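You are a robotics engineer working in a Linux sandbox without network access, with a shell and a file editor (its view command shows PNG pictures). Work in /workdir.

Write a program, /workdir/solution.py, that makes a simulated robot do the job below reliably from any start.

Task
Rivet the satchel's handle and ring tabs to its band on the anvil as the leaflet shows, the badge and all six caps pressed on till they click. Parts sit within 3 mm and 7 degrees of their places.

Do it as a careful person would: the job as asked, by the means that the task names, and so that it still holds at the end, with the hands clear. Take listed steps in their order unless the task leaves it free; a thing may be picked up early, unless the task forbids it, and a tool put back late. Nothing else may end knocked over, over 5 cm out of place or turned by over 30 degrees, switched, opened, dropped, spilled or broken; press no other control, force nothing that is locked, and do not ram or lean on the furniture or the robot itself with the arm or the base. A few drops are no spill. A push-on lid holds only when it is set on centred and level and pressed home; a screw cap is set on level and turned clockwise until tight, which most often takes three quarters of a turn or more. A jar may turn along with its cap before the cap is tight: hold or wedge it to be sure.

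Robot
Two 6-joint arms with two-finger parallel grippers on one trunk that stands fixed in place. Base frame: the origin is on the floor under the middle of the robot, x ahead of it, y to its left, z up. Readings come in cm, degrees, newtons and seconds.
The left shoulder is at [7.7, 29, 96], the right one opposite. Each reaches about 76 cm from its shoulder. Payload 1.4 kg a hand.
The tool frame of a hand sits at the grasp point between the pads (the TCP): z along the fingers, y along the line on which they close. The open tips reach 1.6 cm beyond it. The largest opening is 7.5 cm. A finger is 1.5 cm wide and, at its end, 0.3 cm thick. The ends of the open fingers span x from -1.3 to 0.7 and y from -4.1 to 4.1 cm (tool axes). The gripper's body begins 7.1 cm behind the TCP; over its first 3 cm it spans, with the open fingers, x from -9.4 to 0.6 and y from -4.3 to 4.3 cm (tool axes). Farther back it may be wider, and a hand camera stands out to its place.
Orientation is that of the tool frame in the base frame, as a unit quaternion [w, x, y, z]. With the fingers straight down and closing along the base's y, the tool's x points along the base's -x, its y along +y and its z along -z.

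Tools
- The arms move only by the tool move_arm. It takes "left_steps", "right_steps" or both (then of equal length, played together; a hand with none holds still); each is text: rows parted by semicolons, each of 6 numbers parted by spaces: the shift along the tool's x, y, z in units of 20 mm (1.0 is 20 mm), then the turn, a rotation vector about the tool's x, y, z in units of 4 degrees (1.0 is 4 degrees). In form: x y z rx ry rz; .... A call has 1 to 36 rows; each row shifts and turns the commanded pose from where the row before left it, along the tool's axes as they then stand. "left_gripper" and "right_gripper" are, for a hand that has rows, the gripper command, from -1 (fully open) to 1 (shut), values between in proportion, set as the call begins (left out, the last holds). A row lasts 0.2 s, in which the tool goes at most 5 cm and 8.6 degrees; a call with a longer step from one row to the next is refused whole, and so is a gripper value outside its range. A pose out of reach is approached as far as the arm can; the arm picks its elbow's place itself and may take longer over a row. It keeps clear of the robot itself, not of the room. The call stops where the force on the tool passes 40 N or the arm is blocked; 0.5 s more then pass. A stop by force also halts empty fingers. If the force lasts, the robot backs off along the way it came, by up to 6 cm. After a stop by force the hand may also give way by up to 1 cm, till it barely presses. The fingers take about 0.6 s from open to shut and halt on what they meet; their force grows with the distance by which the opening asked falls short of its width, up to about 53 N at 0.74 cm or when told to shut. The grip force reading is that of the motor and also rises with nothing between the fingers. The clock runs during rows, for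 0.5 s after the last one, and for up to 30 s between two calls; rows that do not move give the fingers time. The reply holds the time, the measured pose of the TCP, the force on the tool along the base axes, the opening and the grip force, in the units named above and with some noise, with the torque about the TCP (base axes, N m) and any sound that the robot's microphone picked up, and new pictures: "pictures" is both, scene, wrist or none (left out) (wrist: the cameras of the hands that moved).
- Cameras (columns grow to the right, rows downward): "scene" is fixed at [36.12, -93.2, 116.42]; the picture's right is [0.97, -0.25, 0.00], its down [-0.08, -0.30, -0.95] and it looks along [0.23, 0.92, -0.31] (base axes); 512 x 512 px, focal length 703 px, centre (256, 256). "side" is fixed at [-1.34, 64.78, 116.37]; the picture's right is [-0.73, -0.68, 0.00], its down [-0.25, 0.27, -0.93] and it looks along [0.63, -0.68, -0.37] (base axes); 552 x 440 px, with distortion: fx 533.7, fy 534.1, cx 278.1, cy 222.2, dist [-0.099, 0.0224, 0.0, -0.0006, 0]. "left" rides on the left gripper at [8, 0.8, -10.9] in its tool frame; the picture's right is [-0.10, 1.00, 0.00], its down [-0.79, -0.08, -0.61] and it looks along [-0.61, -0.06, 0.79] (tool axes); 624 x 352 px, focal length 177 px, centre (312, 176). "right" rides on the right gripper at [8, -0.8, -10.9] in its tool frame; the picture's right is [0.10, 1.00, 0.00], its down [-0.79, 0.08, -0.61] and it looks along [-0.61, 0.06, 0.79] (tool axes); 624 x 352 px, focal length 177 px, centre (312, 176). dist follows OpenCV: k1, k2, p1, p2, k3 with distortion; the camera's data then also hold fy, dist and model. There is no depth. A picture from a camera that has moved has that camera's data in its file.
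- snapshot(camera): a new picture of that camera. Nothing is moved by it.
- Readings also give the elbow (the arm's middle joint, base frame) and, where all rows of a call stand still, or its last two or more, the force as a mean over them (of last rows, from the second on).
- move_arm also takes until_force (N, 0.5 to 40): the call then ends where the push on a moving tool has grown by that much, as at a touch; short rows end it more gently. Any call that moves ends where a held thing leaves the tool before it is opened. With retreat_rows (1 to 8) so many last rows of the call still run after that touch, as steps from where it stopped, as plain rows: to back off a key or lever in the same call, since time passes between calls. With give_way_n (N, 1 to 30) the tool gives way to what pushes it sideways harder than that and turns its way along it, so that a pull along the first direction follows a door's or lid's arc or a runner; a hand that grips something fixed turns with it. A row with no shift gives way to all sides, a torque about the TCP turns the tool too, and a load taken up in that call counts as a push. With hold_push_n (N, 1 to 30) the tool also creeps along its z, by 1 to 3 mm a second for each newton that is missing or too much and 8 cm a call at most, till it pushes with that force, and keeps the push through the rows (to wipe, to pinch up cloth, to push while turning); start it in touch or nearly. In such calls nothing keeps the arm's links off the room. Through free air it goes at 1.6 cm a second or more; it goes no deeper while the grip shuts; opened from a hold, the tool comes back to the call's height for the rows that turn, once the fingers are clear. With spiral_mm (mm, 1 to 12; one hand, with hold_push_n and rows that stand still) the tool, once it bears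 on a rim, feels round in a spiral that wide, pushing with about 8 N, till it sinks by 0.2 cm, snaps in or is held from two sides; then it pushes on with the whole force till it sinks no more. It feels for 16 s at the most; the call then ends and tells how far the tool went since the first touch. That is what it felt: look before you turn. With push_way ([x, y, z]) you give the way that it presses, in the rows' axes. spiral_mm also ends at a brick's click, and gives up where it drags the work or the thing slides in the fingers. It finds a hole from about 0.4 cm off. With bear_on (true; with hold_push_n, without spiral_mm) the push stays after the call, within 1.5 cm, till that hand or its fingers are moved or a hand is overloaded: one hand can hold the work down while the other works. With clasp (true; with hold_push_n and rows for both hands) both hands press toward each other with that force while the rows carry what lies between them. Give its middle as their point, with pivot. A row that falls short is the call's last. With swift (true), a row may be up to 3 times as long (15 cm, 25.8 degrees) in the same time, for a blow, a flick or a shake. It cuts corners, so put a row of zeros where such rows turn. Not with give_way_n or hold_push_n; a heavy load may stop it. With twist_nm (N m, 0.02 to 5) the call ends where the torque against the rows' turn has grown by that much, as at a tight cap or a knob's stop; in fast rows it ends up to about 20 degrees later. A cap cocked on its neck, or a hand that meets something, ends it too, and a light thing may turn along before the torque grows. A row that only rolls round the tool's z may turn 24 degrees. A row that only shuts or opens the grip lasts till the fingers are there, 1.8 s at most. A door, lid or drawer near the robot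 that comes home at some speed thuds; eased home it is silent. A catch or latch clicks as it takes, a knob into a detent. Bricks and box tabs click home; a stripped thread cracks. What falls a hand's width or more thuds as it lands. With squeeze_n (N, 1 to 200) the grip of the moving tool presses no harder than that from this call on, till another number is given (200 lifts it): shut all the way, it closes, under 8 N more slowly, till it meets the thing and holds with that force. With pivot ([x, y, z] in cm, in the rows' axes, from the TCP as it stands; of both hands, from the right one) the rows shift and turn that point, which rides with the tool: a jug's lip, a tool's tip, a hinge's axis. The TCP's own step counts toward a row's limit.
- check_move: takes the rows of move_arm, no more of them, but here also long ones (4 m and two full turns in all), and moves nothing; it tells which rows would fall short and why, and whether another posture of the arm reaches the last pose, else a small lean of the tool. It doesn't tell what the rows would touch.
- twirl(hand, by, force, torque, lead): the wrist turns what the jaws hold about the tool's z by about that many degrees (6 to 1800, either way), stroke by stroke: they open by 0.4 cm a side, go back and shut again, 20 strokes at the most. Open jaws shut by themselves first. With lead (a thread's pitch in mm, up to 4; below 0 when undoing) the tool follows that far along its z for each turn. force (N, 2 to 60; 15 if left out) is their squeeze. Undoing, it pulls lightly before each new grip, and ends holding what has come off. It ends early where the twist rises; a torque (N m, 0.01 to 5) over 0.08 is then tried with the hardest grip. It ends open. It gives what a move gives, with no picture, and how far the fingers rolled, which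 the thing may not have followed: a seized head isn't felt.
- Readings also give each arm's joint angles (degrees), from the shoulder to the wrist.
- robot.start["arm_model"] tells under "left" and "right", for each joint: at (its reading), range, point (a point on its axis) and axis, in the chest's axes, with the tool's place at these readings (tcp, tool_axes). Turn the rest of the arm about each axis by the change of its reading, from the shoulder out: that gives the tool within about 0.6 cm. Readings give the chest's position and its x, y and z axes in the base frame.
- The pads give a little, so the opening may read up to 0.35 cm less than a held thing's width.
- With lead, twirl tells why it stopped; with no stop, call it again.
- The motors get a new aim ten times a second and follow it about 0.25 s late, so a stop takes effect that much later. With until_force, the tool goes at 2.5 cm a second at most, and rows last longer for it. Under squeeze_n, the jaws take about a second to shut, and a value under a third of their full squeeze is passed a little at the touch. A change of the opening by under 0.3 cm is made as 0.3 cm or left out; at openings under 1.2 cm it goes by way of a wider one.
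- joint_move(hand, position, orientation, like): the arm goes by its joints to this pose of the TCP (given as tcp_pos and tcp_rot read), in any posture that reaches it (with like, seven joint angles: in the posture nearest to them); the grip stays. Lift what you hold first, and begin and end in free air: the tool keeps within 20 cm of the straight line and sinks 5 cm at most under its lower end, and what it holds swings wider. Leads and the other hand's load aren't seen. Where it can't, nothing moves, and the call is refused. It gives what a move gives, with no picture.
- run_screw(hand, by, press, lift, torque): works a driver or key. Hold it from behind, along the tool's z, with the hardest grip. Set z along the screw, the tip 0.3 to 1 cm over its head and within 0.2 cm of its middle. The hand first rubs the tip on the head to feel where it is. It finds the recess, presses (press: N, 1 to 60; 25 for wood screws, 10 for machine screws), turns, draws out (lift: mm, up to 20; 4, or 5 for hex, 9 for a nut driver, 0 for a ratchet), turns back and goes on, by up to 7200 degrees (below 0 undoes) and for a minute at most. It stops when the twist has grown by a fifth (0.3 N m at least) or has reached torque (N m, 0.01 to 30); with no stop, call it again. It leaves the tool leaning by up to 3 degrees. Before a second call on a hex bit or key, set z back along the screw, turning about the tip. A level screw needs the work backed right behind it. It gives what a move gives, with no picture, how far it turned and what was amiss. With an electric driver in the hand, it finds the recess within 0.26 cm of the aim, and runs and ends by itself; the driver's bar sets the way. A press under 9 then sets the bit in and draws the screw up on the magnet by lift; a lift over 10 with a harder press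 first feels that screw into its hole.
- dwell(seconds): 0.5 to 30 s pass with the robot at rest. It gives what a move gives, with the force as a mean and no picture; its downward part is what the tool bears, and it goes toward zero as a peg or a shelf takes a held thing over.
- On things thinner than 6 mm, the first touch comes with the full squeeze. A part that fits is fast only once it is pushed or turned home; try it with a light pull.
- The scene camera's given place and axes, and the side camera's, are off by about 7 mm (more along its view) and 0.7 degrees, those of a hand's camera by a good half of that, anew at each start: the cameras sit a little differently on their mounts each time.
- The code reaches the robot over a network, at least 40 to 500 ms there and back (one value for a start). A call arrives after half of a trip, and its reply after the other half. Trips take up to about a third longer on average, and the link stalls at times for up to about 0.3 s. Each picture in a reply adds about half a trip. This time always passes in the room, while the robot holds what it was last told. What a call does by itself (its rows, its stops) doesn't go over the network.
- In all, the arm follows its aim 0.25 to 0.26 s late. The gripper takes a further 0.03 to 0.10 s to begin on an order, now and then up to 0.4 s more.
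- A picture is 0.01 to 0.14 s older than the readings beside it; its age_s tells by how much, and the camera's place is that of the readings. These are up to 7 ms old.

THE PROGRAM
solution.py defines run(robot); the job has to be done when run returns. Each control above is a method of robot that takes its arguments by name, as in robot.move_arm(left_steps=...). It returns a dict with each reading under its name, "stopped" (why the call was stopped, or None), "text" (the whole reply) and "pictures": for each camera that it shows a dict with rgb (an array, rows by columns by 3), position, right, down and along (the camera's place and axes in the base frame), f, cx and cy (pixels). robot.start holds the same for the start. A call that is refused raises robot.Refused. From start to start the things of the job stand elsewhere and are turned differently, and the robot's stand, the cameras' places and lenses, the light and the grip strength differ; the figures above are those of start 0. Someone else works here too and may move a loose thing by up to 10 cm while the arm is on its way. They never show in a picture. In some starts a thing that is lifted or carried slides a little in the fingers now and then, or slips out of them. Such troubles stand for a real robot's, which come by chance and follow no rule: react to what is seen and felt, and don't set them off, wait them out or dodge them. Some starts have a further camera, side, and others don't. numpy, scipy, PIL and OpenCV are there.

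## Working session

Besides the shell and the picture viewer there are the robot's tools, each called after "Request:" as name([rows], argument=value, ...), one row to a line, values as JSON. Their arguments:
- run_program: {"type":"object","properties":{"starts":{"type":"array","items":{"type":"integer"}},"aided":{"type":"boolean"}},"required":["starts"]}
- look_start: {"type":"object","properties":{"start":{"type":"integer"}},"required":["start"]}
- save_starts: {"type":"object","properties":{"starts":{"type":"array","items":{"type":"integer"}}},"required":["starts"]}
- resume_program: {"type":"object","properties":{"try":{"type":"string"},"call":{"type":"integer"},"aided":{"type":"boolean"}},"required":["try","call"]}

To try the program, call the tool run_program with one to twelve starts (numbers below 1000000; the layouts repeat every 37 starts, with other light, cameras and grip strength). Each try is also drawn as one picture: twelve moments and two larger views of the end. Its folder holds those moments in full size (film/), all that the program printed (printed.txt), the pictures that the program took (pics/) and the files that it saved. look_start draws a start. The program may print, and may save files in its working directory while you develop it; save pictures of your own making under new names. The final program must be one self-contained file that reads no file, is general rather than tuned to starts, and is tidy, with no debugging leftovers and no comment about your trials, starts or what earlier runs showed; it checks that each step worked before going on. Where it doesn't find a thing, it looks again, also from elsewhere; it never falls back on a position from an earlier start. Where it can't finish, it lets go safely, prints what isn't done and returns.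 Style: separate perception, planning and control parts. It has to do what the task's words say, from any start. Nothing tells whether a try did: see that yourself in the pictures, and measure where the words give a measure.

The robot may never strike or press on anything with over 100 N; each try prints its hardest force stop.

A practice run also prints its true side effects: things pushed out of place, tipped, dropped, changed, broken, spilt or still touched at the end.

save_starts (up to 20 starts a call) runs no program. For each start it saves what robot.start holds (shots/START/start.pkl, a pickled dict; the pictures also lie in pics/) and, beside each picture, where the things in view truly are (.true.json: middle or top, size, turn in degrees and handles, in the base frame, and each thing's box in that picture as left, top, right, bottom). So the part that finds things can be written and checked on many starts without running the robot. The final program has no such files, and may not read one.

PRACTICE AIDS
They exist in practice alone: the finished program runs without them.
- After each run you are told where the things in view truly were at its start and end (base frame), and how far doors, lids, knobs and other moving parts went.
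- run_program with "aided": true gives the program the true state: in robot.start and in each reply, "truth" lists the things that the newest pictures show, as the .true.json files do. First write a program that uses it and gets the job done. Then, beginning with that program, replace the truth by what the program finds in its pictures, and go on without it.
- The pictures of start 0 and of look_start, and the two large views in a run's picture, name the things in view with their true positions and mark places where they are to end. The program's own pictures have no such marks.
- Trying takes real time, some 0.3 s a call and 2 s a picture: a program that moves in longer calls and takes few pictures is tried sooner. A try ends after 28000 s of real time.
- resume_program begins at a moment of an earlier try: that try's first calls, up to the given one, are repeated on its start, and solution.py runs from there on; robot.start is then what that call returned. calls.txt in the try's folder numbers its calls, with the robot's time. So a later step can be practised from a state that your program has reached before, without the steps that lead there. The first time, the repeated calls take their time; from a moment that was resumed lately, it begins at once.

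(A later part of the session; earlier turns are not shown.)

```bash
cd /workdir && cat src/50_hands.py src/40_arm.py
```

```text
class Astray(Trouble):
    """Parts are not where, or not what, they were thought to be."""

    def __init__(self, bodies, place):
        super().__init__("a %s is not where it should be" % bodies[0].shape.name)
        self.bodies, self.place = bodies, place


class Hands:
    """Takes parts up and sets them down, with the pictures guiding the arms."""

    SQUEEZE, FIRM_SQUEEZE, TOUCH = 30, 50, 3.6  # the forces of grips and of a dab, in N
    PRESSES = (20, 25, 29, 33, 36, 39)

    def __init__(self, robot):
        self.arms = {hand: Arm(robot, hand) for hand in ("right", "left")}
        self.arm = self.arms["left"]
        self.scene = self.planner = self.watch = None
        self.held = self.transfer = self.width = None
        self.hold = None  # the pose of the held part in the tool frame since it last slid

    @property
    def snaps(self):
        return sum(arm.snaps for arm in self.arms.values())

    def headroom(self):
        """The height above which the way is free, and the corners of the hand and its load."""
        floor = TABLE + 10 if self.scene is None else max(self.scene.top(), TABLE + 4) + 2
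        load = [apply(self.held.pose, self.held.shape.corners)] if self.held else []
        return floor, np.vstack([gripper(LOOKING).corners, *load])

    def go(self, target, **options):
        self.arm.travel(target, *self.headroom(), **options)

    def park(self):
        self.go(station(self.arm.eye, *PARKED))

    def use(self, eye):
        """Makes this eye's arm the working one, and takes the other out of its way."""
        if self.arm.eye is not eye:
            self.park()
        self.arm = self.arms[eye.hand]
        return self.arm

    def can_go(self, eye, *targets):
        return self.use(eye).can_travel(targets, *self.headroom())

    def first_possible(self, transfers):
        """The first of the transfers that the robot would let its arm make, or None."""
        refused = []
        for transfer in itertools.takewhile(lambda _: len(refused) < 40, itertools.islice(transfers, 400)):
            targets = np.array([transfer.start, transfer.goal]) @ transfer.grasp.fingers
            if all(eye is not transfer.eye or abs(targets - other)[:, :3, :3].max() > 0.2
                   or abs(targets - other).max() > 3 for eye, other in refused):
                if self.can_go(transfer.eye, *targets):
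                    return transfer
                refused.append((transfer.eye, targets))
        return None

    def tour(self):
        """Views of the whole table from well above it."""
        views = []
        for arm in self.arms.values():
            self.use(arm.eye)
            for stop in TOUR:
                self.go(station(arm.eye, *stop), rest=4, opening=7.5, look=True)
                views.append(arm.view())
        return views

    def see(self, trust=1.0):
        view = self.watch.add(self.arm.view())
        self.arm.drift = self.arm.drift + trust * (view.slack - self.arm.drift)
        keep(view, self)  #D
        return view

    def visit(self, target, unsure=(), **options):
        """Goes to the target and has a first look from there."""
        self.go(target, look=True, **options)
        self.watch = Watch(self.scene, unsure)
        return self.see()

    def look_round(self, place, count, unsure=(), along=0 * Z):
        """Up to so many near views of a place, from different sides, or else along a direction."""
        views, self.watch = [], Watch(self.scene, unsure)
        for _ in range(count):
            options = heapq.merge(*(self.planner.view_poses(arm.eye, place, views, along, 3 * (arm is not self.arm))
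                                    for arm in self.arms.values()), key=lambda option: option[0])
            for _, eye, target in itertools.islice(options, 30):
                if self.can_go(eye, target):
                    self.go(target, opening=LOOKING, look=True)
                    views.append(self.see())
                    break
        return views

    def pick(self, body, transfer):
        arm, grasp = self.use(transfer.eye), transfer.grasp
        body.pose = transfer.start

        def above(height):
            return shifted(body.pose @ grasp.fingers, height * Z)

        def gap():
            return clearance(gripper(round(grasp.opening, 1)), above(0), self.scene.standing(body))

        planned_gap = gap()
        views = [self.visit(above(3), [body], opening=grasp.opening)]
        refind(body, views, self.scene.bodies())
        if body.shape in ROUND: print('  gold %.2f' % gold_match(body, views), describe(reidentify(body, views, self.scene.standing(body))))  #D
        print(' seen', twist_between(transfer.start, body.pose), body.fits, TR(arm, body))  #D
        if belies(views[0], body, self.scene.bodies(), 7):
            raise Astray([body], transfer.start[:3, 3])
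        arm.reach(above(2), 1)
        arm.reach(above(1.2), 0.6, look=True)
        views.append(self.see())
        refine(body, views, self.scene.bodies(), (2, 1.5))
        if gap() < min(0.05, planned_gap - 0.08):
            raise Trouble("there is no room for the fingers at the %s" % body.shape.name)
        arm.reach(above(0.5), 0.5)
        arm.reach(above(0), 0.4)
        miss = arm.settle(above(0), 0.12)
        print(' at grasp err', twist_between(above(0), arm.fingers), arm.force)  #D
        if miss > 0.5:
            raise Astray([body], body.place)
        self.shut_on(body, grasp)
        self.transfer = transfer
        arm.lift(2.5)
        self.check_grip()

    def shut_on(self, body, grasp):
        """Shuts the fingers on a part and finds how it sits between them."""
        arm = self.arm
        squeeze = self.FIRM_SQUEEZE if body.shape is HANDLE else self.SQUEEZE
        arm.grip(0, squeeze, look=True)
        if body.shape is POST and arm.opening > grasp.width + 0.3:  # on the head instead of the shaft
            print(' shut on head', arm.opening)  #D
            arm.grip(grasp.opening)
            arm.lift(0.7)
            arm.grip(0, squeeze, look=True)
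        print(' shut w %.2f of %.2f' % (arm.opening, grasp.width), said(arm))  #D
        view, stood = self.see(), body.pose
        held = inverse(view.fingers) @ stood
        body.pose, body.holder = shifted(held, -apply(held, grasp.point_in_part)[1] * Y), arm.eye
        track_shutting(body, view, self.scene.bodies())
        print('  in hand', twist_between(held, body.pose), 'w', self.arm.opening, terr(self.arm, body, view))  #D
        if not 0.75 * grasp.width - 0.1 < arm.opening < grasp.width + 0.3 or belies(view, body, self.scene.bodies(), 40):
            body.pose, body.holder = stood, None
            arm.grip(grasp.opening)
            raise Astray([body], body.place)
        if body in self.scene.loose:
            body.berth = stood
        self.held, self.hold, self.width = body, body.pose, arm.opening

    def check_grip(self):
        """Makes sure that the part is still between the fingers."""
        if self.arm.opening < 0.5 * self.width:
            body, self.held = self.held, None
            print('LOST', body.shape.name, self.arm.opening, self.arm.fingers[:3, 3], said(self.arm), TR(self.arm, body))  #D
            raise Astray([body], self.arm.fingers[:3, 3])

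    def check_hold(self, view):
        """Finds how the part sits between the fingers now."""
        self.check_grip()
        body = self.held
        body.pose = self.hold
        track(body, view, self.scene.bodies())
        print('  in hand', body.fits, twist_between(self.hold, body.pose), 'w', self.arm.opening, terr(self.arm, body, view))  #D
        if norm(apply(body.pose, body.shape.outermost) - apply(self.hold, body.shape.outermost)).max() > 0.15:
            self.hold = body.pose

    def carrying(self, goal):
        """The pose of the fingers that brings the held part to the goal."""
        body, transfer = self.held, self.transfer
        fingers = goal @ inverse(body.pose)
        if body.shape in ROUND:
            spin = turn_of(transfer.goal @ transfer.grasp.fingers @ inverse(fingers)) @ goal[:3, 2]
            fingers = goal @ pose(turn=spin * Z) @ inverse(body.pose)
        return fingers

    def carry(self, aside=0 * Z):
        """Brings the held part to well above its goal."""
        self.check_hold(self.visit(self.carrying(shifted(self.transfer.goal, 3 * Z + aside))))

    def come_down(self, goal, height):
        """Brings the held part down to this height over goal() in short steps, learning the arm's lag."""
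        for step, extra in enumerate((1.0, 0.6, 0.3, 0.0)):
            self.arm.reach(self.carrying(shifted(goal(), (height + extra) * Z)), max(1 / (step + 1), 0.4), look=step == 2)
            if step == 2:
                self.check_hold(self.see())

    def dab(self, goal, gain, sink=0.0):
        """Sets the held part down lightly at the goal, or as much lower as it may sink, and learns
        this share of the miss; tells whether the part came to rest there. A post or cap hides its
        place, so only the other parts are looked at."""
        arm, target, look = self.arm, self.carrying(goal), self.held.shape not in ROUND
        smooth = arm.touch(shifted(target, -sink * Z), goal[:3, 3], self.TOUCH - 4.5 * sink, 0.3 + sink, look=look)
        self.check_grip()
        miss = twist_between(target, arm.fingers)
        arm.allow_for(gain * miss * smooth)
        if not smooth:
            print('   KICK', said(arm))  #D
            arm.lift(2.5)
            return False
        if look:
            self.watch = Watch(self.scene)
            self.check_hold(self.see(0.5))
        print('   dab', miss[:3], 'seen', twist_between(goal, (VV[-1] if look else arm).fingers @ self.held.pose), 'h %.2f' % self.height(), arm.force.round(1), *said(arm))  #D
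        return norm(miss[:2]) < 0.6

    def height(self):
        """How high the held part is by the joints' readings alone, which tell small changes best."""
        return apply(self.arm.eye.fingers(self.arm.joints), self.hold[:3, 3])[2]

    def count_level(self, level):
        """Counts the held part as slid along the line of sight until it is at this height; a picture
        tells least how far off it is."""
        fingers, body = self.arm.fingers, self.held
        rise = level - apply(fingers, body.place)[2]
        ray = unit(apply(fingers, body.place) - (fingers @ inverse(self.arm.eye.grip))[:3, 3])
        shift = ray * np.clip(rise, -0.6, 0.6) * ray[2] / (ray[2] ** 2 + 0.17)
        self.hold = body.pose = shifted(body.pose, (*shift[:2], rise) @ fingers[:3, :3])
        print('   levelled', shift, terr(self.arm, self.held, VV[-1]))  #D

    def feel_round(self, entry, sink, has_entered, first):
        """Dabs along a stretch of a spiral round entry(); tells whether the held part has entered."""
        for attempt in range(first, first + 8):
            offset = 0.035 * np.sqrt(attempt) * np.array([np.cos(2.4 * attempt), np.sin(2.4 * attempt), 0])
            if not self.dab(shifted(entry(), offset), max(0.25, 0.6 / (1 + 0.5 * (attempt - first))), sink):
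                break
            if has_entered():
                print('  DABS', self.held.shape.name, self.arm.hand, attempt + 1)  #D
                return True
        return False

    def thread(self, entry, ends):
        """Feels for the posts' tips at entry() until these ends of the held part are well over them."""
        def has_entered():
            errors = apply(self.arm.fingers @ self.held.pose, ends) - apply(entry(), ends)
            print('    ends', errors.ravel())  #D
            return errors[:, 2].max() < -0.25

        for first in range(0, 32, 8):
            self.come_down(entry, 0.4)
            if self.feel_round(entry, 0.45, has_entered, first):
                return
        raise Trouble("the %s does not go over its posts" % self.held.shape.name)

    def insert(self, entry, depth, enough):
        """Feels for entry(), a hole of this depth, until the held part sinks by enough. If the hole
        is shallow, a dab beside it tells first how high the part stands when it has missed."""
        def has_entered():
            misses.append(self.height())
            return enough < np.median(misses[:-1]) - misses[-1] < 2 * depth

        place, shallow = entry()[:3, 3], depth < 0.3
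        outward = unit((place - self.arm.kinematics.base) * [1, 1, 0])
        beside = 0.45 * shallow * outward * (1 if outward @ (self.scene.anvil.place - place) > 0.5 else -1)
        for first in range(0, 32, 8):
            self.come_down(lambda: shifted(entry(), beside), 0.4)
            if shallow:
                if not self.dab(shifted(entry(), beside), 0.6):
                    continue
                self.count_level(place[2])
            misses = [self.height() + place[2] - apply(self.arm.fingers, self.held.place)[2]]
            if self.feel_round(entry, depth + 0.05, has_entered, first):
                return
        raise Trouble("the %s does not go into its place" % self.held.shape.name)

    def press_held(self):
        """Presses the held part on where it stands, harder each time; tells whether it has snapped."""
        arm = self.arm
        target = arm.fingers
        for force in self.PRESSES:
            snapped = arm.press(target, apply(target, self.held.place), force)
            moved = twist_between(target, arm.fingers)
            if snapped or arm.reply["stopped"] or norm(moved[:3]) > 0.5:
                break
        print('  SNAPHELD', self.held.shape.name, snapped, force, 'tilt %.0f' % angle_between(target[:3, 2], -Z), 'r %.0f' % norm((target[:3, 3] - arm.kinematics.base)[:2]), 'w', arm.opening, moved)  #D
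        return snapped

    def let_go(self):
        arm, body = self.arm, self.held
        body.pose, body.holder, self.held = arm.fingers @ body.pose, None, None
        arm.reach(shifted(arm.fingers, 0.1 * Z), opening=self.width + 0.9, rest=3)
        arm.lift(3)

    def set_down(self):
        """Lets the held part go at its goal, where that needs no fitting."""
        body, goal = self.held, self.transfer.goal
        self.come_down(lambda: goal, 0.1)
        self.arm.settle(self.carrying(shifted(goal, 0.05 * Z)), 0.4, 0.06, 4)
        self.let_go()
        body.pose = levelled(body.pose, goal)

    def press_home(self, body):
        """Presses on a part with the fingertips, harder each time; tells whether it has snapped."""
        push = self.first_possible(self.planner.transfers(body.pose, [body.pose], pushes_on(body.shape),
                                                          self.scene.standing(body)))
        if push is None:
            raise Trouble("no hand gets at the %s" % body.shape.name)
        arm = self.arm
        print('PUSH', plan_text(body, push), 'r %.0f' % norm((body.place - arm.kinematics.base)[:2]))  #D

        def above(height):
            return shifted(push.goal @ push.grasp.fingers, body.place - push.goal[:3, 3] + height * Z)

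        self.visit(above(2.5), opening=0.35, squeeze_n=200)
        for step, height in enumerate((1.6, 1.1, 0.7)):
            arm.reach(above(height), 1 / (step + 1), look=step == 1)
            if step == 1:
                self.see()
        top = body.place + body.shape.corners[:, 2].max() * Z
        for _ in range(6):
            arm.touch(above(0), top, self.TOUCH)
            error = twist_between(above(0), arm.fingers)
            print('   on top', error[:3], arm.force, arm.opening)  #D
            if norm(error[:2]) < 0.15:
                break
            arm.allow_for(0.5 * error)
        if norm(error[:3]) > 0.45 or arm.opening > 0.8:
            raise Trouble("the fingertips do not get onto the %s" % body.shape.name)
        target = shifted(above(0), error[:3])
        for force in self.PRESSES:
            snapped = arm.press(target, top, force)
            if snapped or arm.reply["stopped"] or norm(twist_between(target, arm.fingers)[:3]) > 0.35:
                break
        print('  SNAP', body.shape.name, snapped, force)  #D
        arm.lift(2.5)
        return snapped


# =============================================================================================
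# Control
# =============================================================================================


class Arm:
    """Moves one arm. Targets are true poses of the fingers; aims are poses as the motors read them."""

    COMPLIANCE = np.array([0.65, 0.65, 0.67, 4.9, 4.7, 4.7])  # degrees per N m
    BACKLASH = np.array([0.11, 0, 0, 0, 0, 0])  # of the joints that no weight holds to one side

    def __init__(self, robot, hand):
        self.robot, self.hand = robot, hand
        self.eye = Eye(hand, robot.start)
        self.kinematics = self.eye.kinematics
        self.drift = np.zeros(6)  # the slack of the joints in the latest picture
        self.joints = self.kinematics.joints(read_tool(robot.start, hand))
        self.snaps = 0
        self.note(robot.start)
        self.aim = self.kinematics.tool(self.joints)
        self.lead = np.eye(4)  # from the aim, as it is counted here, to what the motors are really told

    def note(self, reply):
        self.reply = reply
        motors = self.kinematics.joints(read_tool(reply, self.hand))
        self.eye.lash = np.clip(self.joints - motors, -self.BACKLASH, self.BACKLASH)
        self.joints = motors + self.eye.lash
        self.opening = reply[self.hand + "_grip_width"]
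        self.force = np.array(reply.get(self.hand + "_mean force", reply[self.hand + "_ft_force"]))
        self.snaps += any(line.startswith("heard") and ("snap" in line or "click" in line)
                          for line in reply.get("text", "").splitlines())

    @property
    def fingers(self):
        return self.eye.fingers(self.joints + self.drift)

    def command(self, target):
        """The aim at which an arm without friction would have its fingers at the target."""
        return self.kinematics.tool(self.eye.joints_for(target) - self.drift)

    def row(self, aim):
        """The row that takes the aim there, rounded as the robot rounds it."""
        step = inverse(self.aim) @ aim
        shift, turn = step[:3, 3].round(2), turn_of(step).round(2)
        if max(norm(shift), norm(turn)) < 0.025:
            return "0 0 0 0 0 0"
        self.aim = self.aim @ pose(shift, turn)
        return " ".join("%g" % value for value in np.r_[shift / 2, turn / 4])

    def play(self, aims, rest=2, opening=None, look=False, **options):
        """Plays the aims, one a row, and rests for some rows; tells whether all were played."""
        aims = [*aims, *[aims[-1] if aims else self.aim] * rest]
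        if opening is not None:
            options[self.hand + "_gripper"] = float(np.clip(1 - opening / 3.75, -1, 1))
        for first in range(0, len(aims), 36):
            if look and first + 36 >= len(aims):
                options["pictures"] = "wrist"
            start = self.aim
            options[self.hand + "_steps"] = ";".join(self.row(aim) for aim in aims[first:first + 36])
            try:
                self.note(self.robot.move_arm(**options))
            except self.robot.Refused as refusal:
                self.aim = start
                raise Trouble("a move was refused: %s" % refusal)
            if self.reply["stopped"] or "out of reach" in self.reply["text"]:
                self.aim = self.kinematics.tool(self.joints)
                if self.reply["stopped"]:  # the motors are now told just this pose
                    self.aim = inverse(self.lead) @ self.aim
                return False
        return True

    def recount(self, twist):
        """Counts the aim as lying elsewhere by this twist, so that later moves end less far by it."""
        aim = nudged(self.aim, twist)
        self.lead, self.aim = self.lead @ self.aim @ inverse(aim), aim

    def follow(self, gain):
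        """Counts the aim as being nearer to where the arm is, so that later moves make up for its lag."""
        self.recount(gain * twist_between(self.aim, self.kinematics.tool(self.joints)))

    def line(self, start, end, pace=1.0):
        """Aims that lead from start to end in a straight line; pace is in cm a row."""
        twist = twist_between(start, end)
        count = int(max(norm(twist[:3]) / pace, norm(twist[3:]) / 7.5)) + 1
        return [nudged(start, twist * (k + 1) / count) for k in range(count)]

    def raised(self, aim, floor, corners):
        """The aim lifted until these corners of the tool frame are above the floor, drawn in if
        that is out of reach, and kept off the trunk."""
        lowest = apply(self.eye.fingers(self.kinematics.joints(aim)), corners)[:, 2].min()
        aim = shifted(aim, max(floor - lowest, 0) * Z)
        inward = unit((self.kinematics.base - aim[:3, 3]) * [1, 1, 0])
        for _ in range(40):
            if self.kinematics.joints(aim)[2] < 30:
                aim = shifted(aim, 0.25 * inward)
            elif self.kinematics.trunk_gap(aim) < 2:
                aim = shifted(aim, (0.25, 0, 0.15))
            else:
                break
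        return aim

    def route(self, start, end, floor, corners):
        """Aims that lead up, across with all joints turning evenly, and down."""
        twist = twist_between(start, end)
        if norm(twist[:2]) < 1.5 and norm(twist[3:]) < 8:
            return self.line(start, end)
        first, last = self.kinematics.joints(start), self.kinematics.joints(end)
        count = int(max(norm(twist[:3]) / 3, norm(twist[3:]) / 6, abs(last - first).max() / 6)) + 2
        across = [self.raised(self.kinematics.tool(joints), floor, corners) for joints in np.linspace(first, last, count)]
        aims = self.line(start, across[0], 2.0) + across[:1]
        for aim in across[1:] + across[-1:]:
            aims += self.line(aims[-1], aim, 4.5)
        return aims + self.line(aims[-1], end, 1.5)

    def travel(self, target, floor, corners, **options):
        """Goes to the target by way of the floor; the fingers open or shut only once they are up there."""
        up = self.raised(self.aim, floor, corners)
        if abs(options.get("opening", self.opening) - self.opening) > 0.5 and up[2, 3] > self.aim[2, 3] + 1:
            self.play(self.line(self.aim, up, 2.0), rest=0)
        if not self.play(self.route(self.aim, self.command(target), floor, corners), **options):
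            print('TRAVEL', said(self))  #D
            raise Trouble("the %s arm was stopped on its way" % self.hand)

    def can_travel(self, targets, floor, corners):
        """Whether the robot would let the arm travel to these targets, one after the other."""
        start, rows = self.aim, []
        for target in targets:
            aims = self.route(self.aim, self.command(target), floor, corners)
            rows += [self.row(aims[k]) for k in np.unique(np.linspace(0, len(aims) - 1, 14).round().astype(int))]
        self.aim = start
        text = self.robot.check_move(**{self.hand + "_steps": ";".join(rows)})["text"]
        if "short" in text: print('  refused', self.hand, text[:150])  #D
        return "short" not in text

    def reach(self, target, gain=0.0, pace=0.5, **options):
        """Goes straight to the target, making up for this share of the present lag."""
        self.follow(gain)
        return self.play(self.line(self.aim, self.command(target), pace), **options)

    def settle(self, target, across, height=0.08, tries=8):
        """Shifts about until the fingertips are near their place at the target, or meet something;
        returns how far they are from there."""
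        for attempt in range(tries + 1):
            error = apply(self.fingers, FINGER_END * Z) - apply(target, FINGER_END * Z)
            slack = 1 + 0.1 * attempt
            near = norm(error[:2]) < across * slack and abs(error[2]) < height * slack
            if near or attempt == tries or norm(self.force) > 7:
                return norm(error)
            self.reach(target, 0.5)

    def lift(self, height):
        """Goes up, and also forward if the trunk is in the way."""
        if not self.play(self.line(self.aim, shifted(self.aim, height * Z), 0.5)) and "body" in self.reply["text"]:
            self.play(self.line(self.aim, shifted(self.aim, (5, 0, height)), 0.5))

    def grip(self, opening, squeeze=200, **options):
        """Shuts or opens the fingers and gives them time."""
        self.play([], rest=8 if opening == 0 else 4, opening=opening, squeeze_n=squeeze, **options)

    def pushing(self, target, point, force):
        """The aim at which the fingers stay at the target while they push down on a point."""
        joints = self.eye.joints_for(target) - self.drift
        _, axes, pivots = self.kinematics.chain(joints)
        torques = np.cross(axes, point - self.eye.errors[16:] - pivots) @ (-0.01 * force * Z)
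        return self.kinematics.tool(joints + self.COMPLIANCE * torques)

    def touch(self, target, point, force, clear=0.3, **options):
        """Hops onto the target and leans lightly on a point there. The aim hops much higher than
        the fingers do, as friction holds them back both ways. Tells whether that went smoothly."""
        top, above, down = (self.command(shifted(target, height * Z)) for height in (clear + 1.1, clear, 0))
        rise = shifted(self.aim, max(top[2, 3] - self.aim[2, 3], 0) * Z)
        return self.play([*self.line(self.aim, rise, 0.8), *self.line(rise, top, 0.5), *self.line(top, above, 0.6),
                          *self.line(above, down, 0.2), *self.line(down, self.pushing(target, point, force), 0.3)],
                         **options)

    def press(self, target, point, force):
        """Leans on a point, pushes briefly with this force and eases off; tells whether it snapped."""
        snaps, aims = self.snaps, [self.aim]
        for each in (*np.arange(3, min(force, 20), 3), force, force, force / 2, force / 4, 2):
            aims += self.line(aims[-1], self.pushing(target, point, each), 3.5)
        self.play(aims[1:], squeeze_n=200)
        print('   press', force, self.fingers[:3, 3] - target[:3, 3], self.force, said(self))  #D
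        return self.snaps > snaps

    def allow_for(self, error):
        """Makes later moves end less far by this twist, as far as it is level and small."""
        limits = np.array([0.2, 0.2, 0, 0, 0, 0.6])
        self.recount(np.clip(error, -limits, limits))

    def view(self):
        if self.hand not in self.reply["pictures"]:
            self.play([], rest=1, look=True)
        return View(self.eye, self.reply)
```

```bash
cd /workdir && sed -n 195,344p src/20_camera.py; cat src/24_scene.py src/25_scene.py src/26_survey.py
```

```text
        self.pose = guess.copy()
        self.holder = None  # the eye of the hand that holds it; the pose is then in the tool frame
        self.berth = None  # where it last stood as a loose part
        self.certainty = np.inf  # how well a post or cap matched, until it has been looked at closely
        self.expect(spread)

    def expect(self, spread, about=None):
        """Takes the pose as the guess; the spread is along and round the axes of this frame, if one is given."""
        about = pose(self.place) if about is None else about
        lever = np.radians(np.cross(about[:3, 3] - self.place, np.eye(3)))
        moves = np.kron(np.eye(2), about[:3, :3].T) @ np.block([[np.eye(3), lever], [np.zeros((3, 3)), np.eye(3)]])
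        self.guess, self.weights = self.pose.copy(), moves.T @ np.diag(np.maximum(spread, 1e-4) ** -2.0) @ moves

    @property
    def place(self):
        return self.pose[:3, 3]

    @property
    def middle(self):
        return apply(self.pose, self.shape.middle)


class Sighting:
    """Where points of a body were found in a view, each measured along one picture direction;
    the noise of those that were not found is infinite."""

    def __init__(self, view, body, points, directions, pixels, noise):
        self.view, self.body, self.points, self.directions = view, body, points, directions
        self.offsets = np.sum(directions * pixels, 1)
        self.noise = np.broadcast_to(noise, len(points))

    def linearise(self):
        """The misfit in pixels and its slopes by nudges of the camera and of the body."""
        view, body = self.view, self.body
        outer = view.fingers if body.holder is view.eye else np.eye(4)
        world = apply(outer @ body.pose, self.points)
        seen = apply(inverse(view.camera), world)
        misfit = np.sum(self.directions * view.pixels(seen), 1) - self.offsets
        depth = np.maximum(seen[:, 2:], 0.5)
        along = -np.sum(self.directions * seen[:, :2], 1, keepdims=True) / depth
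        slope = (np.c_[self.directions, along] * view.focal / depth) @ view.camera[:3, :3].T
        by_camera = -np.c_[slope, np.radians(np.cross(world - view.camera[:3, 3], slope))]
        slope = slope @ outer[:3, :3]
        by_body = np.c_[slope, np.radians(np.cross(self.points @ body.pose[:3, :3].T, slope))]
        return misfit, by_camera * (body.holder is not view.eye), by_body

    def hits(self):
        """Which of the points were found where the body's pose puts them."""
        return np.isfinite(self.noise) & (abs(self.linearise()[0]) < 1)


def adjust(sightings, bodies=(), views=(), eyes=(), tolerance=1.0, rounds=2):
    """Moves the given bodies, views and eyes to fit the sightings."""
    slots, size = {}, 0
    for item in (*bodies, *views, *eyes):
        width = len(Eye.SPREAD) if item in eyes else 6
        slots[item], size = np.arange(size, size + width), size + width
    prior = block_diag(*(body.weights for body in bodies), *[np.diag(View.SLACK ** -2.0)] * len(views),
                       *[np.diag(Eye.SPREAD ** -2.0)] * len(eyes))
    for _ in range(rounds):
        normal = prior.copy()
        gradient = prior @ np.concatenate([twist_between(b.guess, b.pose) for b in bodies]
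                                          + [v.slack for v in views] + [e.errors for e in eyes])
        for sighting in sightings:
            view = sighting.view
            misfit, by_camera, by_body = sighting.linearise()
            blocks = [(slots[item], slope) for item, slope in (
                (sighting.body, by_body), (view, by_camera @ view.by_slack),
                (view.eye, by_camera @ view.by_errors)) if item in slots]
            if blocks:
                index, slope = np.concatenate([b[0] for b in blocks]), np.hstack([b[1] for b in blocks])
                weight = sighting.noise ** -2.0 / (1 + (misfit / tolerance) ** 2)
                normal[np.ix_(index, index)] += slope.T @ (slope * weight[:, None])
                gradient[index] += slope.T @ (weight * misfit)
        step = -np.linalg.solve(normal, gradient)
        for body in bodies:
            body.pose = nudged(body.pose, step[slots[body]])
        for eye in eyes:
            eye.errors = eye.errors + step[slots[eye]]
        for view in views:
            view.slack = view.slack + step[slots[view]]
            view.update()


def gold_spots(view):
    """The middles of the gold patches that are about as big as a post or a cap."""
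    gold = cv2.GaussianBlur(channel(view.raw / view.white, "gold"), (0, 0), 0.9)
    count, labels, boxes, _ = cv2.connectedComponentsWithStats((gold > 0.14).astype(np.uint8))
    spots = []
    for label in range(1, count):
        left, top, width, height, area = boxes[label]
        if area < 5 or max(width, height) > 60 or min(left, top) < 2:
            continue
        window = np.s_[top - 2:top + height + 2, left - 2:left + width + 2]
        if view.clear[window].shape != (height + 4, width + 4) or not view.clear[window].all():
            continue
        patch = gold[window] * (labels[window] == label)
        weight = np.clip(patch / patch.max() * 2.5 - 0.5, 0, 1)
        rows, columns = np.indices(weight.shape)
        pixel = np.array([np.sum(weight * columns), np.sum(weight * rows)]) / weight.sum()
        pixel += [left - 2, top - 2]
        place = view.on_level(pixel, TABLE + 0.5)
        area = weight.sum() / view.scale(place) ** 2 / norm(view.rays(pixel))
        if patch.max() > 0.2 and 0.35 < area < 2.0 and 12 < place[0] < 82 and abs(place[1]) < 60:
            spots.append(pixel)
    return np.reshape(spots, (-1, 2))


def match_patterns(seen, known, reach):
    """Pairs points of two plane patterns that differ by a small shift, turn and scale."""
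    seen, known = seen[:, 0] + 1j * seen[:, 1], known[:, 0] + 1j * known[:, 1]
    best, pairs = 0, []
    for a, b in zip(*np.nonzero(abs(seen[:, None] - known) < reach)):
        for scale, turn in itertools.product((0.92, 1, 1.08), np.radians(np.linspace(-1.2, 1.2, 7) * reach)):
            gaps = abs(((seen - seen[a]) * scale * np.exp(1j * turn) + known[b])[:, None] - known)
            score = np.exp(-(gaps.min(1) / 1.2) ** 2).sum()
            if score > best:
                best = score
                pairs = [(i, j) for i, j in enumerate(gaps.argmin(1))
                         if gaps[i, j] < 1.5 and gaps[:, j].argmin() == i]
    return pairs if len(pairs) >= 3 else []


def calibrate_on_spots(views):
    """Finds the eyes' errors from how the small gold parts line up between views."""
    def sight(view, body, pixel):
        return Sighting(view, body, np.zeros((2, 3)), np.eye(2), np.array([pixel] * 2), 0.5)

    marks, sightings, done = [], [], []
    for view in views:
        view.update()
        pixels = gold_spots(view)
        known = sum(other.eye is view.eye for other in done)
        done.append(view)
        eyes = list({other.eye: 0 for other in done})
        pairs = []
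        if marks and len(pixels):
            pairs = match_patterns(view.on_level(pixels, TABLE + 0.5), np.array([m.place for m in marks]),
                                   8.0 if known < 2 else 3.0)
        if pairs:
            adjust(sightings + [sight(view, marks[j], pixels[i]) for i, j in pairs], marks, done, eyes, 4.0, 4)
        for pixel in pixels:
            gaps = [norm(view.project(mark.place) - pixel) for mark in marks]
            if not gaps or min(gaps) > 3 + 0.4 * view.scale(view.on_level(pixel, TABLE)):
                marks.append(Body(None, pose(view.on_level(pixel, TABLE + 0.45)), (5, 5, 0.3, 0, 0, 0)))
                gaps.append(0)
            sightings.append(sight(view, marks[np.argmin(gaps)], pixel))
        adjust(sightings, marks, done, eyes, 1.0, 2)
    adjust(sightings, marks, done, eyes, 0.7, 4)
    return marks, sightings


def fit_fingers(eye, views):
    """Finds where the fingers are in the camera's axes, from their dark outlines."""
    fingers = Body(None, np.eye(4), [0.4] * 3 + [0.25] * 3)
    fingers.holder = eye
    for reach in (10, 6, 3, 2, 1.5):
        sightings = []
        for view in views:
            view.clear = np.ones_like(view.clear)
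            fingers.shape = Shape("fingers", [Piece(solid, DARK) for solid in finger_solids(view.opening)[:4]])
            sightings.append(trace(view, fingers, reach))
            sightings[-1].noise = np.where(sightings[-1].points[:, 2] > -3, sightings[-1].noise, np.inf)
        adjust(sightings, [fingers], tolerance=reach / 2.5)
    eye.grip = eye.grip @ fingers.pose
    for view in views:
        view.update()
        view.balance()


class Scene:
    """What is known to be where: fixtures, loose parts, and the parts already in their places."""

    def __init__(self):
        self.anvil = None
        self.fixtures, self.loose, self.placed = [], [], []
        self.hints = []  # places where a missing part may be
        self.ghosts = {}  # posts and caps that a close look has not borne out, with their scores

    @property
    def bench(self):
        """The frame of the table: under the anvil's middle, x away from the front edge, y along the anvil."""
        return self.anvil.pose @ pose(turn=-90 * Z)

    def bodies(self, *excepted):
        return [body for body in self.fixtures + self.loose + self.placed if body not in excepted]

    def standing(self, *excepted):
        return [body for body in self.bodies(*excepted) if body.holder is None]

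    def supports(self):
        """The things on which a small part may lie."""
        return [self.anvil] + [body for body in self.standing() if body.shape in (BLOCK, RACK, STRIP, BAND)]

    def top(self):
        return max(apply(body.pose, body.shape.corners)[:, 2].max() for body in self.standing())

    def count(self, *shapes):
        return sum(body.shape in shapes for body in self.loose + self.placed)

    def missing(self, shape):
        return max(LARGE_PARTS.get(shape, [len(POST_PLACES)])[0] - self.count(shape), 0)

    def complete(self):
        return not any(self.missing(shape) for shape in (*LARGE_PARTS, *ROUND))

    def doubtful(self):
        """The posts and caps that need a close look: all but the clear, upright posts."""
        return [body for body in self.loose if body.certainty < (
            0.8 if body.shape is POST and tilt_of(body.pose) < 35 and self.count(POST) <= len(POST_PLACES) else np.inf)]

    def forget(self, body):
        for bodies in (self.loose, self.placed):
            if body in bodies:
                bodies.remove(body)

    def on_anvil(self, along=0.0, height=0.0, yaw=0.0):
        return self.anvil.pose @ pose((along, 0, ANVIL_TOP + height), yaw * Z)


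class Watch:
    """The views of one approach, fitted together with everything that they show."""

    def __init__(self, scene, unsure=()):
        self.scene, self.views, self.sightings = scene, [], []
        self.free = scene.standing(scene.anvil, *unsure)
        for body in self.free:
            body.expect((0.12, 0.12, 0, 0, 0, 0 if body.shape in ROUND else 0.4))

    def add(self, view):
        blockers = self.scene.bodies()
        shown = [self.scene.anvil] + [
            body for body in self.free if body.holder is None and (
                body.shape.radius > 5 or view.shows(body.place) and view.scale(body.place) > 5.5)]
        self.views.append(view)
        for reach in (3, 2, 1.5):
            fresh = [trace(view, body, reach, blockers) for body in shown]
            fresh = [s for s in fresh if np.isfinite(s.noise).sum() > max(0.4 * len(s.points), 2)]
            shown = [sighting.body for sighting in fresh]
            seen = [body for body in self.free if any(s.body is body for s in self.sightings + fresh)]
            adjust(self.sightings + fresh, seen, self.views, tolerance=reach / 2.5)
        self.sightings += fresh
        for body in seen:
            if body not in self.scene.placed:
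                body.pose = body.guess
        return view


FLAT = (1, 1, 0, 0, 0, 4)  # the spread of a thing that stands on a known level

# How many there are of each of the larger parts, and the levels on which to look for them.
LARGE_PARTS = {BAND: (1, (RACK_TOP, 0)), STRIP: (1, (RACK_TOP, 0)), HANDLE: (1, (0,)),
               BADGE: (1, (STAND_TOP, 0)), TAB: (2, (0, BLOCK_TOP))}
HOLDERS = {BAND: RACK, STRIP: RACK, BADGE: STAND, TAB: BLOCK}

# The least sum of pattern score and outline match at which a thing counts as found.
MERITS = {ANVIL: 1.0, BLOCK: 1.2, BAND: 1.3, STRIP: 1.1, HANDLE: 1.0, BADGE: 1.3, TAB: 1.1}


def find_large(plan, shape, levels, scene):
    """The thing of this shape that the plan shows best, besides the known ones; None if there is none."""
    known = [body for body in scene.loose + scene.placed if body.holder is None]
    stands = [body for body in scene.fixtures if body.shape is HOLDERS.get(shape)]
    for level in levels:
        merits = {}
        for score, guess in plan.search(shape, level, 3, known, stands * (level > 0)):
            if score > 0.2 and (shape is not BADGE or plan.is_ours(guess[:3, 3])):
                body = Body(shape, guess, FLAT)
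                merits[body] = score + refine(body, plan.views, scene.bodies(), (4, 3, 2))
        print('  cand', shape.name, level, [(b.place[:2].round(), round(float(m), 2)) for b, m in merits.items()])  #D
        if merits and max(merits.values()) > MERITS[shape]:
            return max(merits, key=merits.get)
        scene.hints += [body.place for body in merits if merits[body] > MERITS[shape] - 0.15]
    return None


def find_stand(body, views, scene):
    """Adds the rack or stand on which a part was found, if it is not known yet."""
    shape, height, sides = {BADGE: (STAND, STAND_TOP, [0]), BAND: (RACK, RACK_TOP, [-3.25, 3.25])}[body.shape]
    if body.place[2] > TABLE + 1 and all(other.shape is not shape for other in scene.fixtures):
        stands = [Body(shape, body.pose @ pose((0, side, -height)), FLAT) for side in sides]
        scene.fixtures.append(max(stands, key=lambda stand: refine(stand, views, scene.bodies(), (4, 3, 2))))


def find_missing_parts(scene, plan):
    for shape, (_, levels) in LARGE_PARTS.items():
        for _ in range(scene.missing(shape)):
            for body in filter(None, [find_large(plan, shape, levels, scene)]):
                scene.loose.append(body)
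                if shape in (BADGE, BAND):
                    find_stand(body, plan.views, scene)


def find_missing_rivets(scene, plan):
    missing = scene.missing(POST) + scene.missing(CAP)
    if missing:
        known = [body for body in (*scene.standing(), *scene.ghosts) if body.shape in ROUND]
        blockers = [body for body in scene.standing() if body.shape not in ROUND]
        scene.loose += find_rivets(plan, scene.supports(), blockers, known)[:missing]


def calibrate_on(bodies, views, blockers, reaches, marks=(), spots=()):
    """Fits the eyes' errors, the views and the bodies together."""
    eyes = list({view.eye: 0 for view in views})
    for reach in reaches:
        outlines = [trace(view, body, reach, blockers, noise=1) for view in views for body in bodies
                    if body.shape.radius > 5 or view.shows(body.place) and view.scale(body.place) > 6]
        adjust([*spots, *outlines], [*bodies, *marks], views, eyes, tolerance=reach / 3)


def read_scene(views):
    """Calibrates the eyes on the views of a first survey, and finds the larger things on the table."""
    scene = Scene()
    for eye in {view.eye: 0 for view in views}:
        fit_fingers(eye, [view for view in views if view.eye is eye])
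    marks, spots = calibrate_on_spots(views)
    scene.anvil = find_large(Plan(views, pose(TABLE * Z), (), 0.25, (22, -36), (76, 42)), ANVIL, [0], scene)
    if scene.anvil is None:
        raise Trouble("the anvil is not to be seen")
    scene.fixtures.append(scene.anvil)
    for view in views:
        view.eye.bench = scene.bench
        view.balance()
    calibrate_on([scene.anvil], views, [], (3, 2, 1.5), marks, spots)
    plan = Plan(views, scene.bench, [scene.anvil])
    scene.fixtures += filter(None, [find_large(plan, BLOCK, [0], scene)])
    find_missing_parts(scene, plan)
    calibrate_on([body for body in scene.bodies() if body.shape.radius > 5 and body.shape is not RACK],
                 views, scene.bodies(), (2, 1.5), marks, spots)
    for body in scene.loose:
        refine(body, views, scene.bodies(), (2, 1.5))
    return scene


def recalibrate(scene, views):
    """Improves the eyes' errors with everything that has been found since the first survey."""
    bodies = [body for body in scene.bodies() if body.shape not in (RACK, STAND) and tilt_of(body.pose) < 5]
    for body in bodies:
        body.expect((1, 1, 0, 0, 0, 0 if body.shape in ROUND else 4))
    calibrate_on(bodies, views, scene.bodies(), (2, 1.5))


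# How far a part that was put in its place may be from there: across, up and tilted.
LEEWAY = {POST: (0.25, 0.3, 8.5), CAP: (0.25, 0.2, 14), BADGE: (0.16, 0.2, 12), TAB: (0.25, 0.3, 7),
          STRIP: (0.5, 0.55, 8), BAND: (0.4, 0.45, 6), HANDLE: (0.4, 0.45, 6)}
YAW_LEEWAY = 4.5


def measure(body, home, views, blockers):
    """Fits the pose of a part that should be at home; tells whether it is there at all."""
    tilt = {POST: 15, CAP: 10, BADGE: 10, TAB: 5}.get(body.shape, 3)
    spread = (0.3, 0.3, 0.1 if body.shape is POST else 0.3, tilt, tilt, 0 if body.shape in ROUND else tilt)
    match = refine_from([shifted(home, height * Z) for height in (0, 0.5, 1.0)], body, views, blockers, spread, 0.6)
    body.match = match  #D
    return match > (0.65 if body.shape is BADGE else 0.33)


def sits_well(body, home, ends):
    """Whether a part is near enough to its home, also at these ends of it."""
    across, up, tilt = LEEWAY[body.shape]
    misses = apply(body.pose, ends) - apply(home, ends)
    return (norm(misses[:, :2]).max() < across and misses[:, 2].max() < up and tilt_of(body.pose) < tilt
            and (body.shape in ROUND or abs(twist_between(home, body.pose)[5]) < YAW_LEEWAY))


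def measure_level(body, home, views, blockers):
    """Fits the pose of a part that is known to have the height and tilt of its home, if it shows well."""
    body.pose = levelled(body.pose, home)
    body.expect((0.2, 0.2, 0, 0, 0, 0 if body.shape in ROUND else 2))
    if refine(body, views, blockers, (2, 1.5)) < 0.35:
        body.pose = body.guess


def gleams(post, views):
    """Whether the upper half of a standing post is gold in all the views that show it well."""
    shaft = post.place + np.outer(np.linspace(0.65, 1.25, 5), Z)
    for view in views:
        if view.shows(shaft).all() and view.scale(post.place) > 8:
            asides = np.outer(np.linspace(-0.25, 0.25, 11), unit(np.cross(post.place - view.camera[:3, 3], Z)))
            print('  gleam %.2f' % view.values("gold", view.project(shaft + asides[:, None])).mean(1).max(), end='')  #D
            if view.values("gold", view.project(shaft + asides[:, None])).mean(1).max() < 0.2:
                return False
    return True
```

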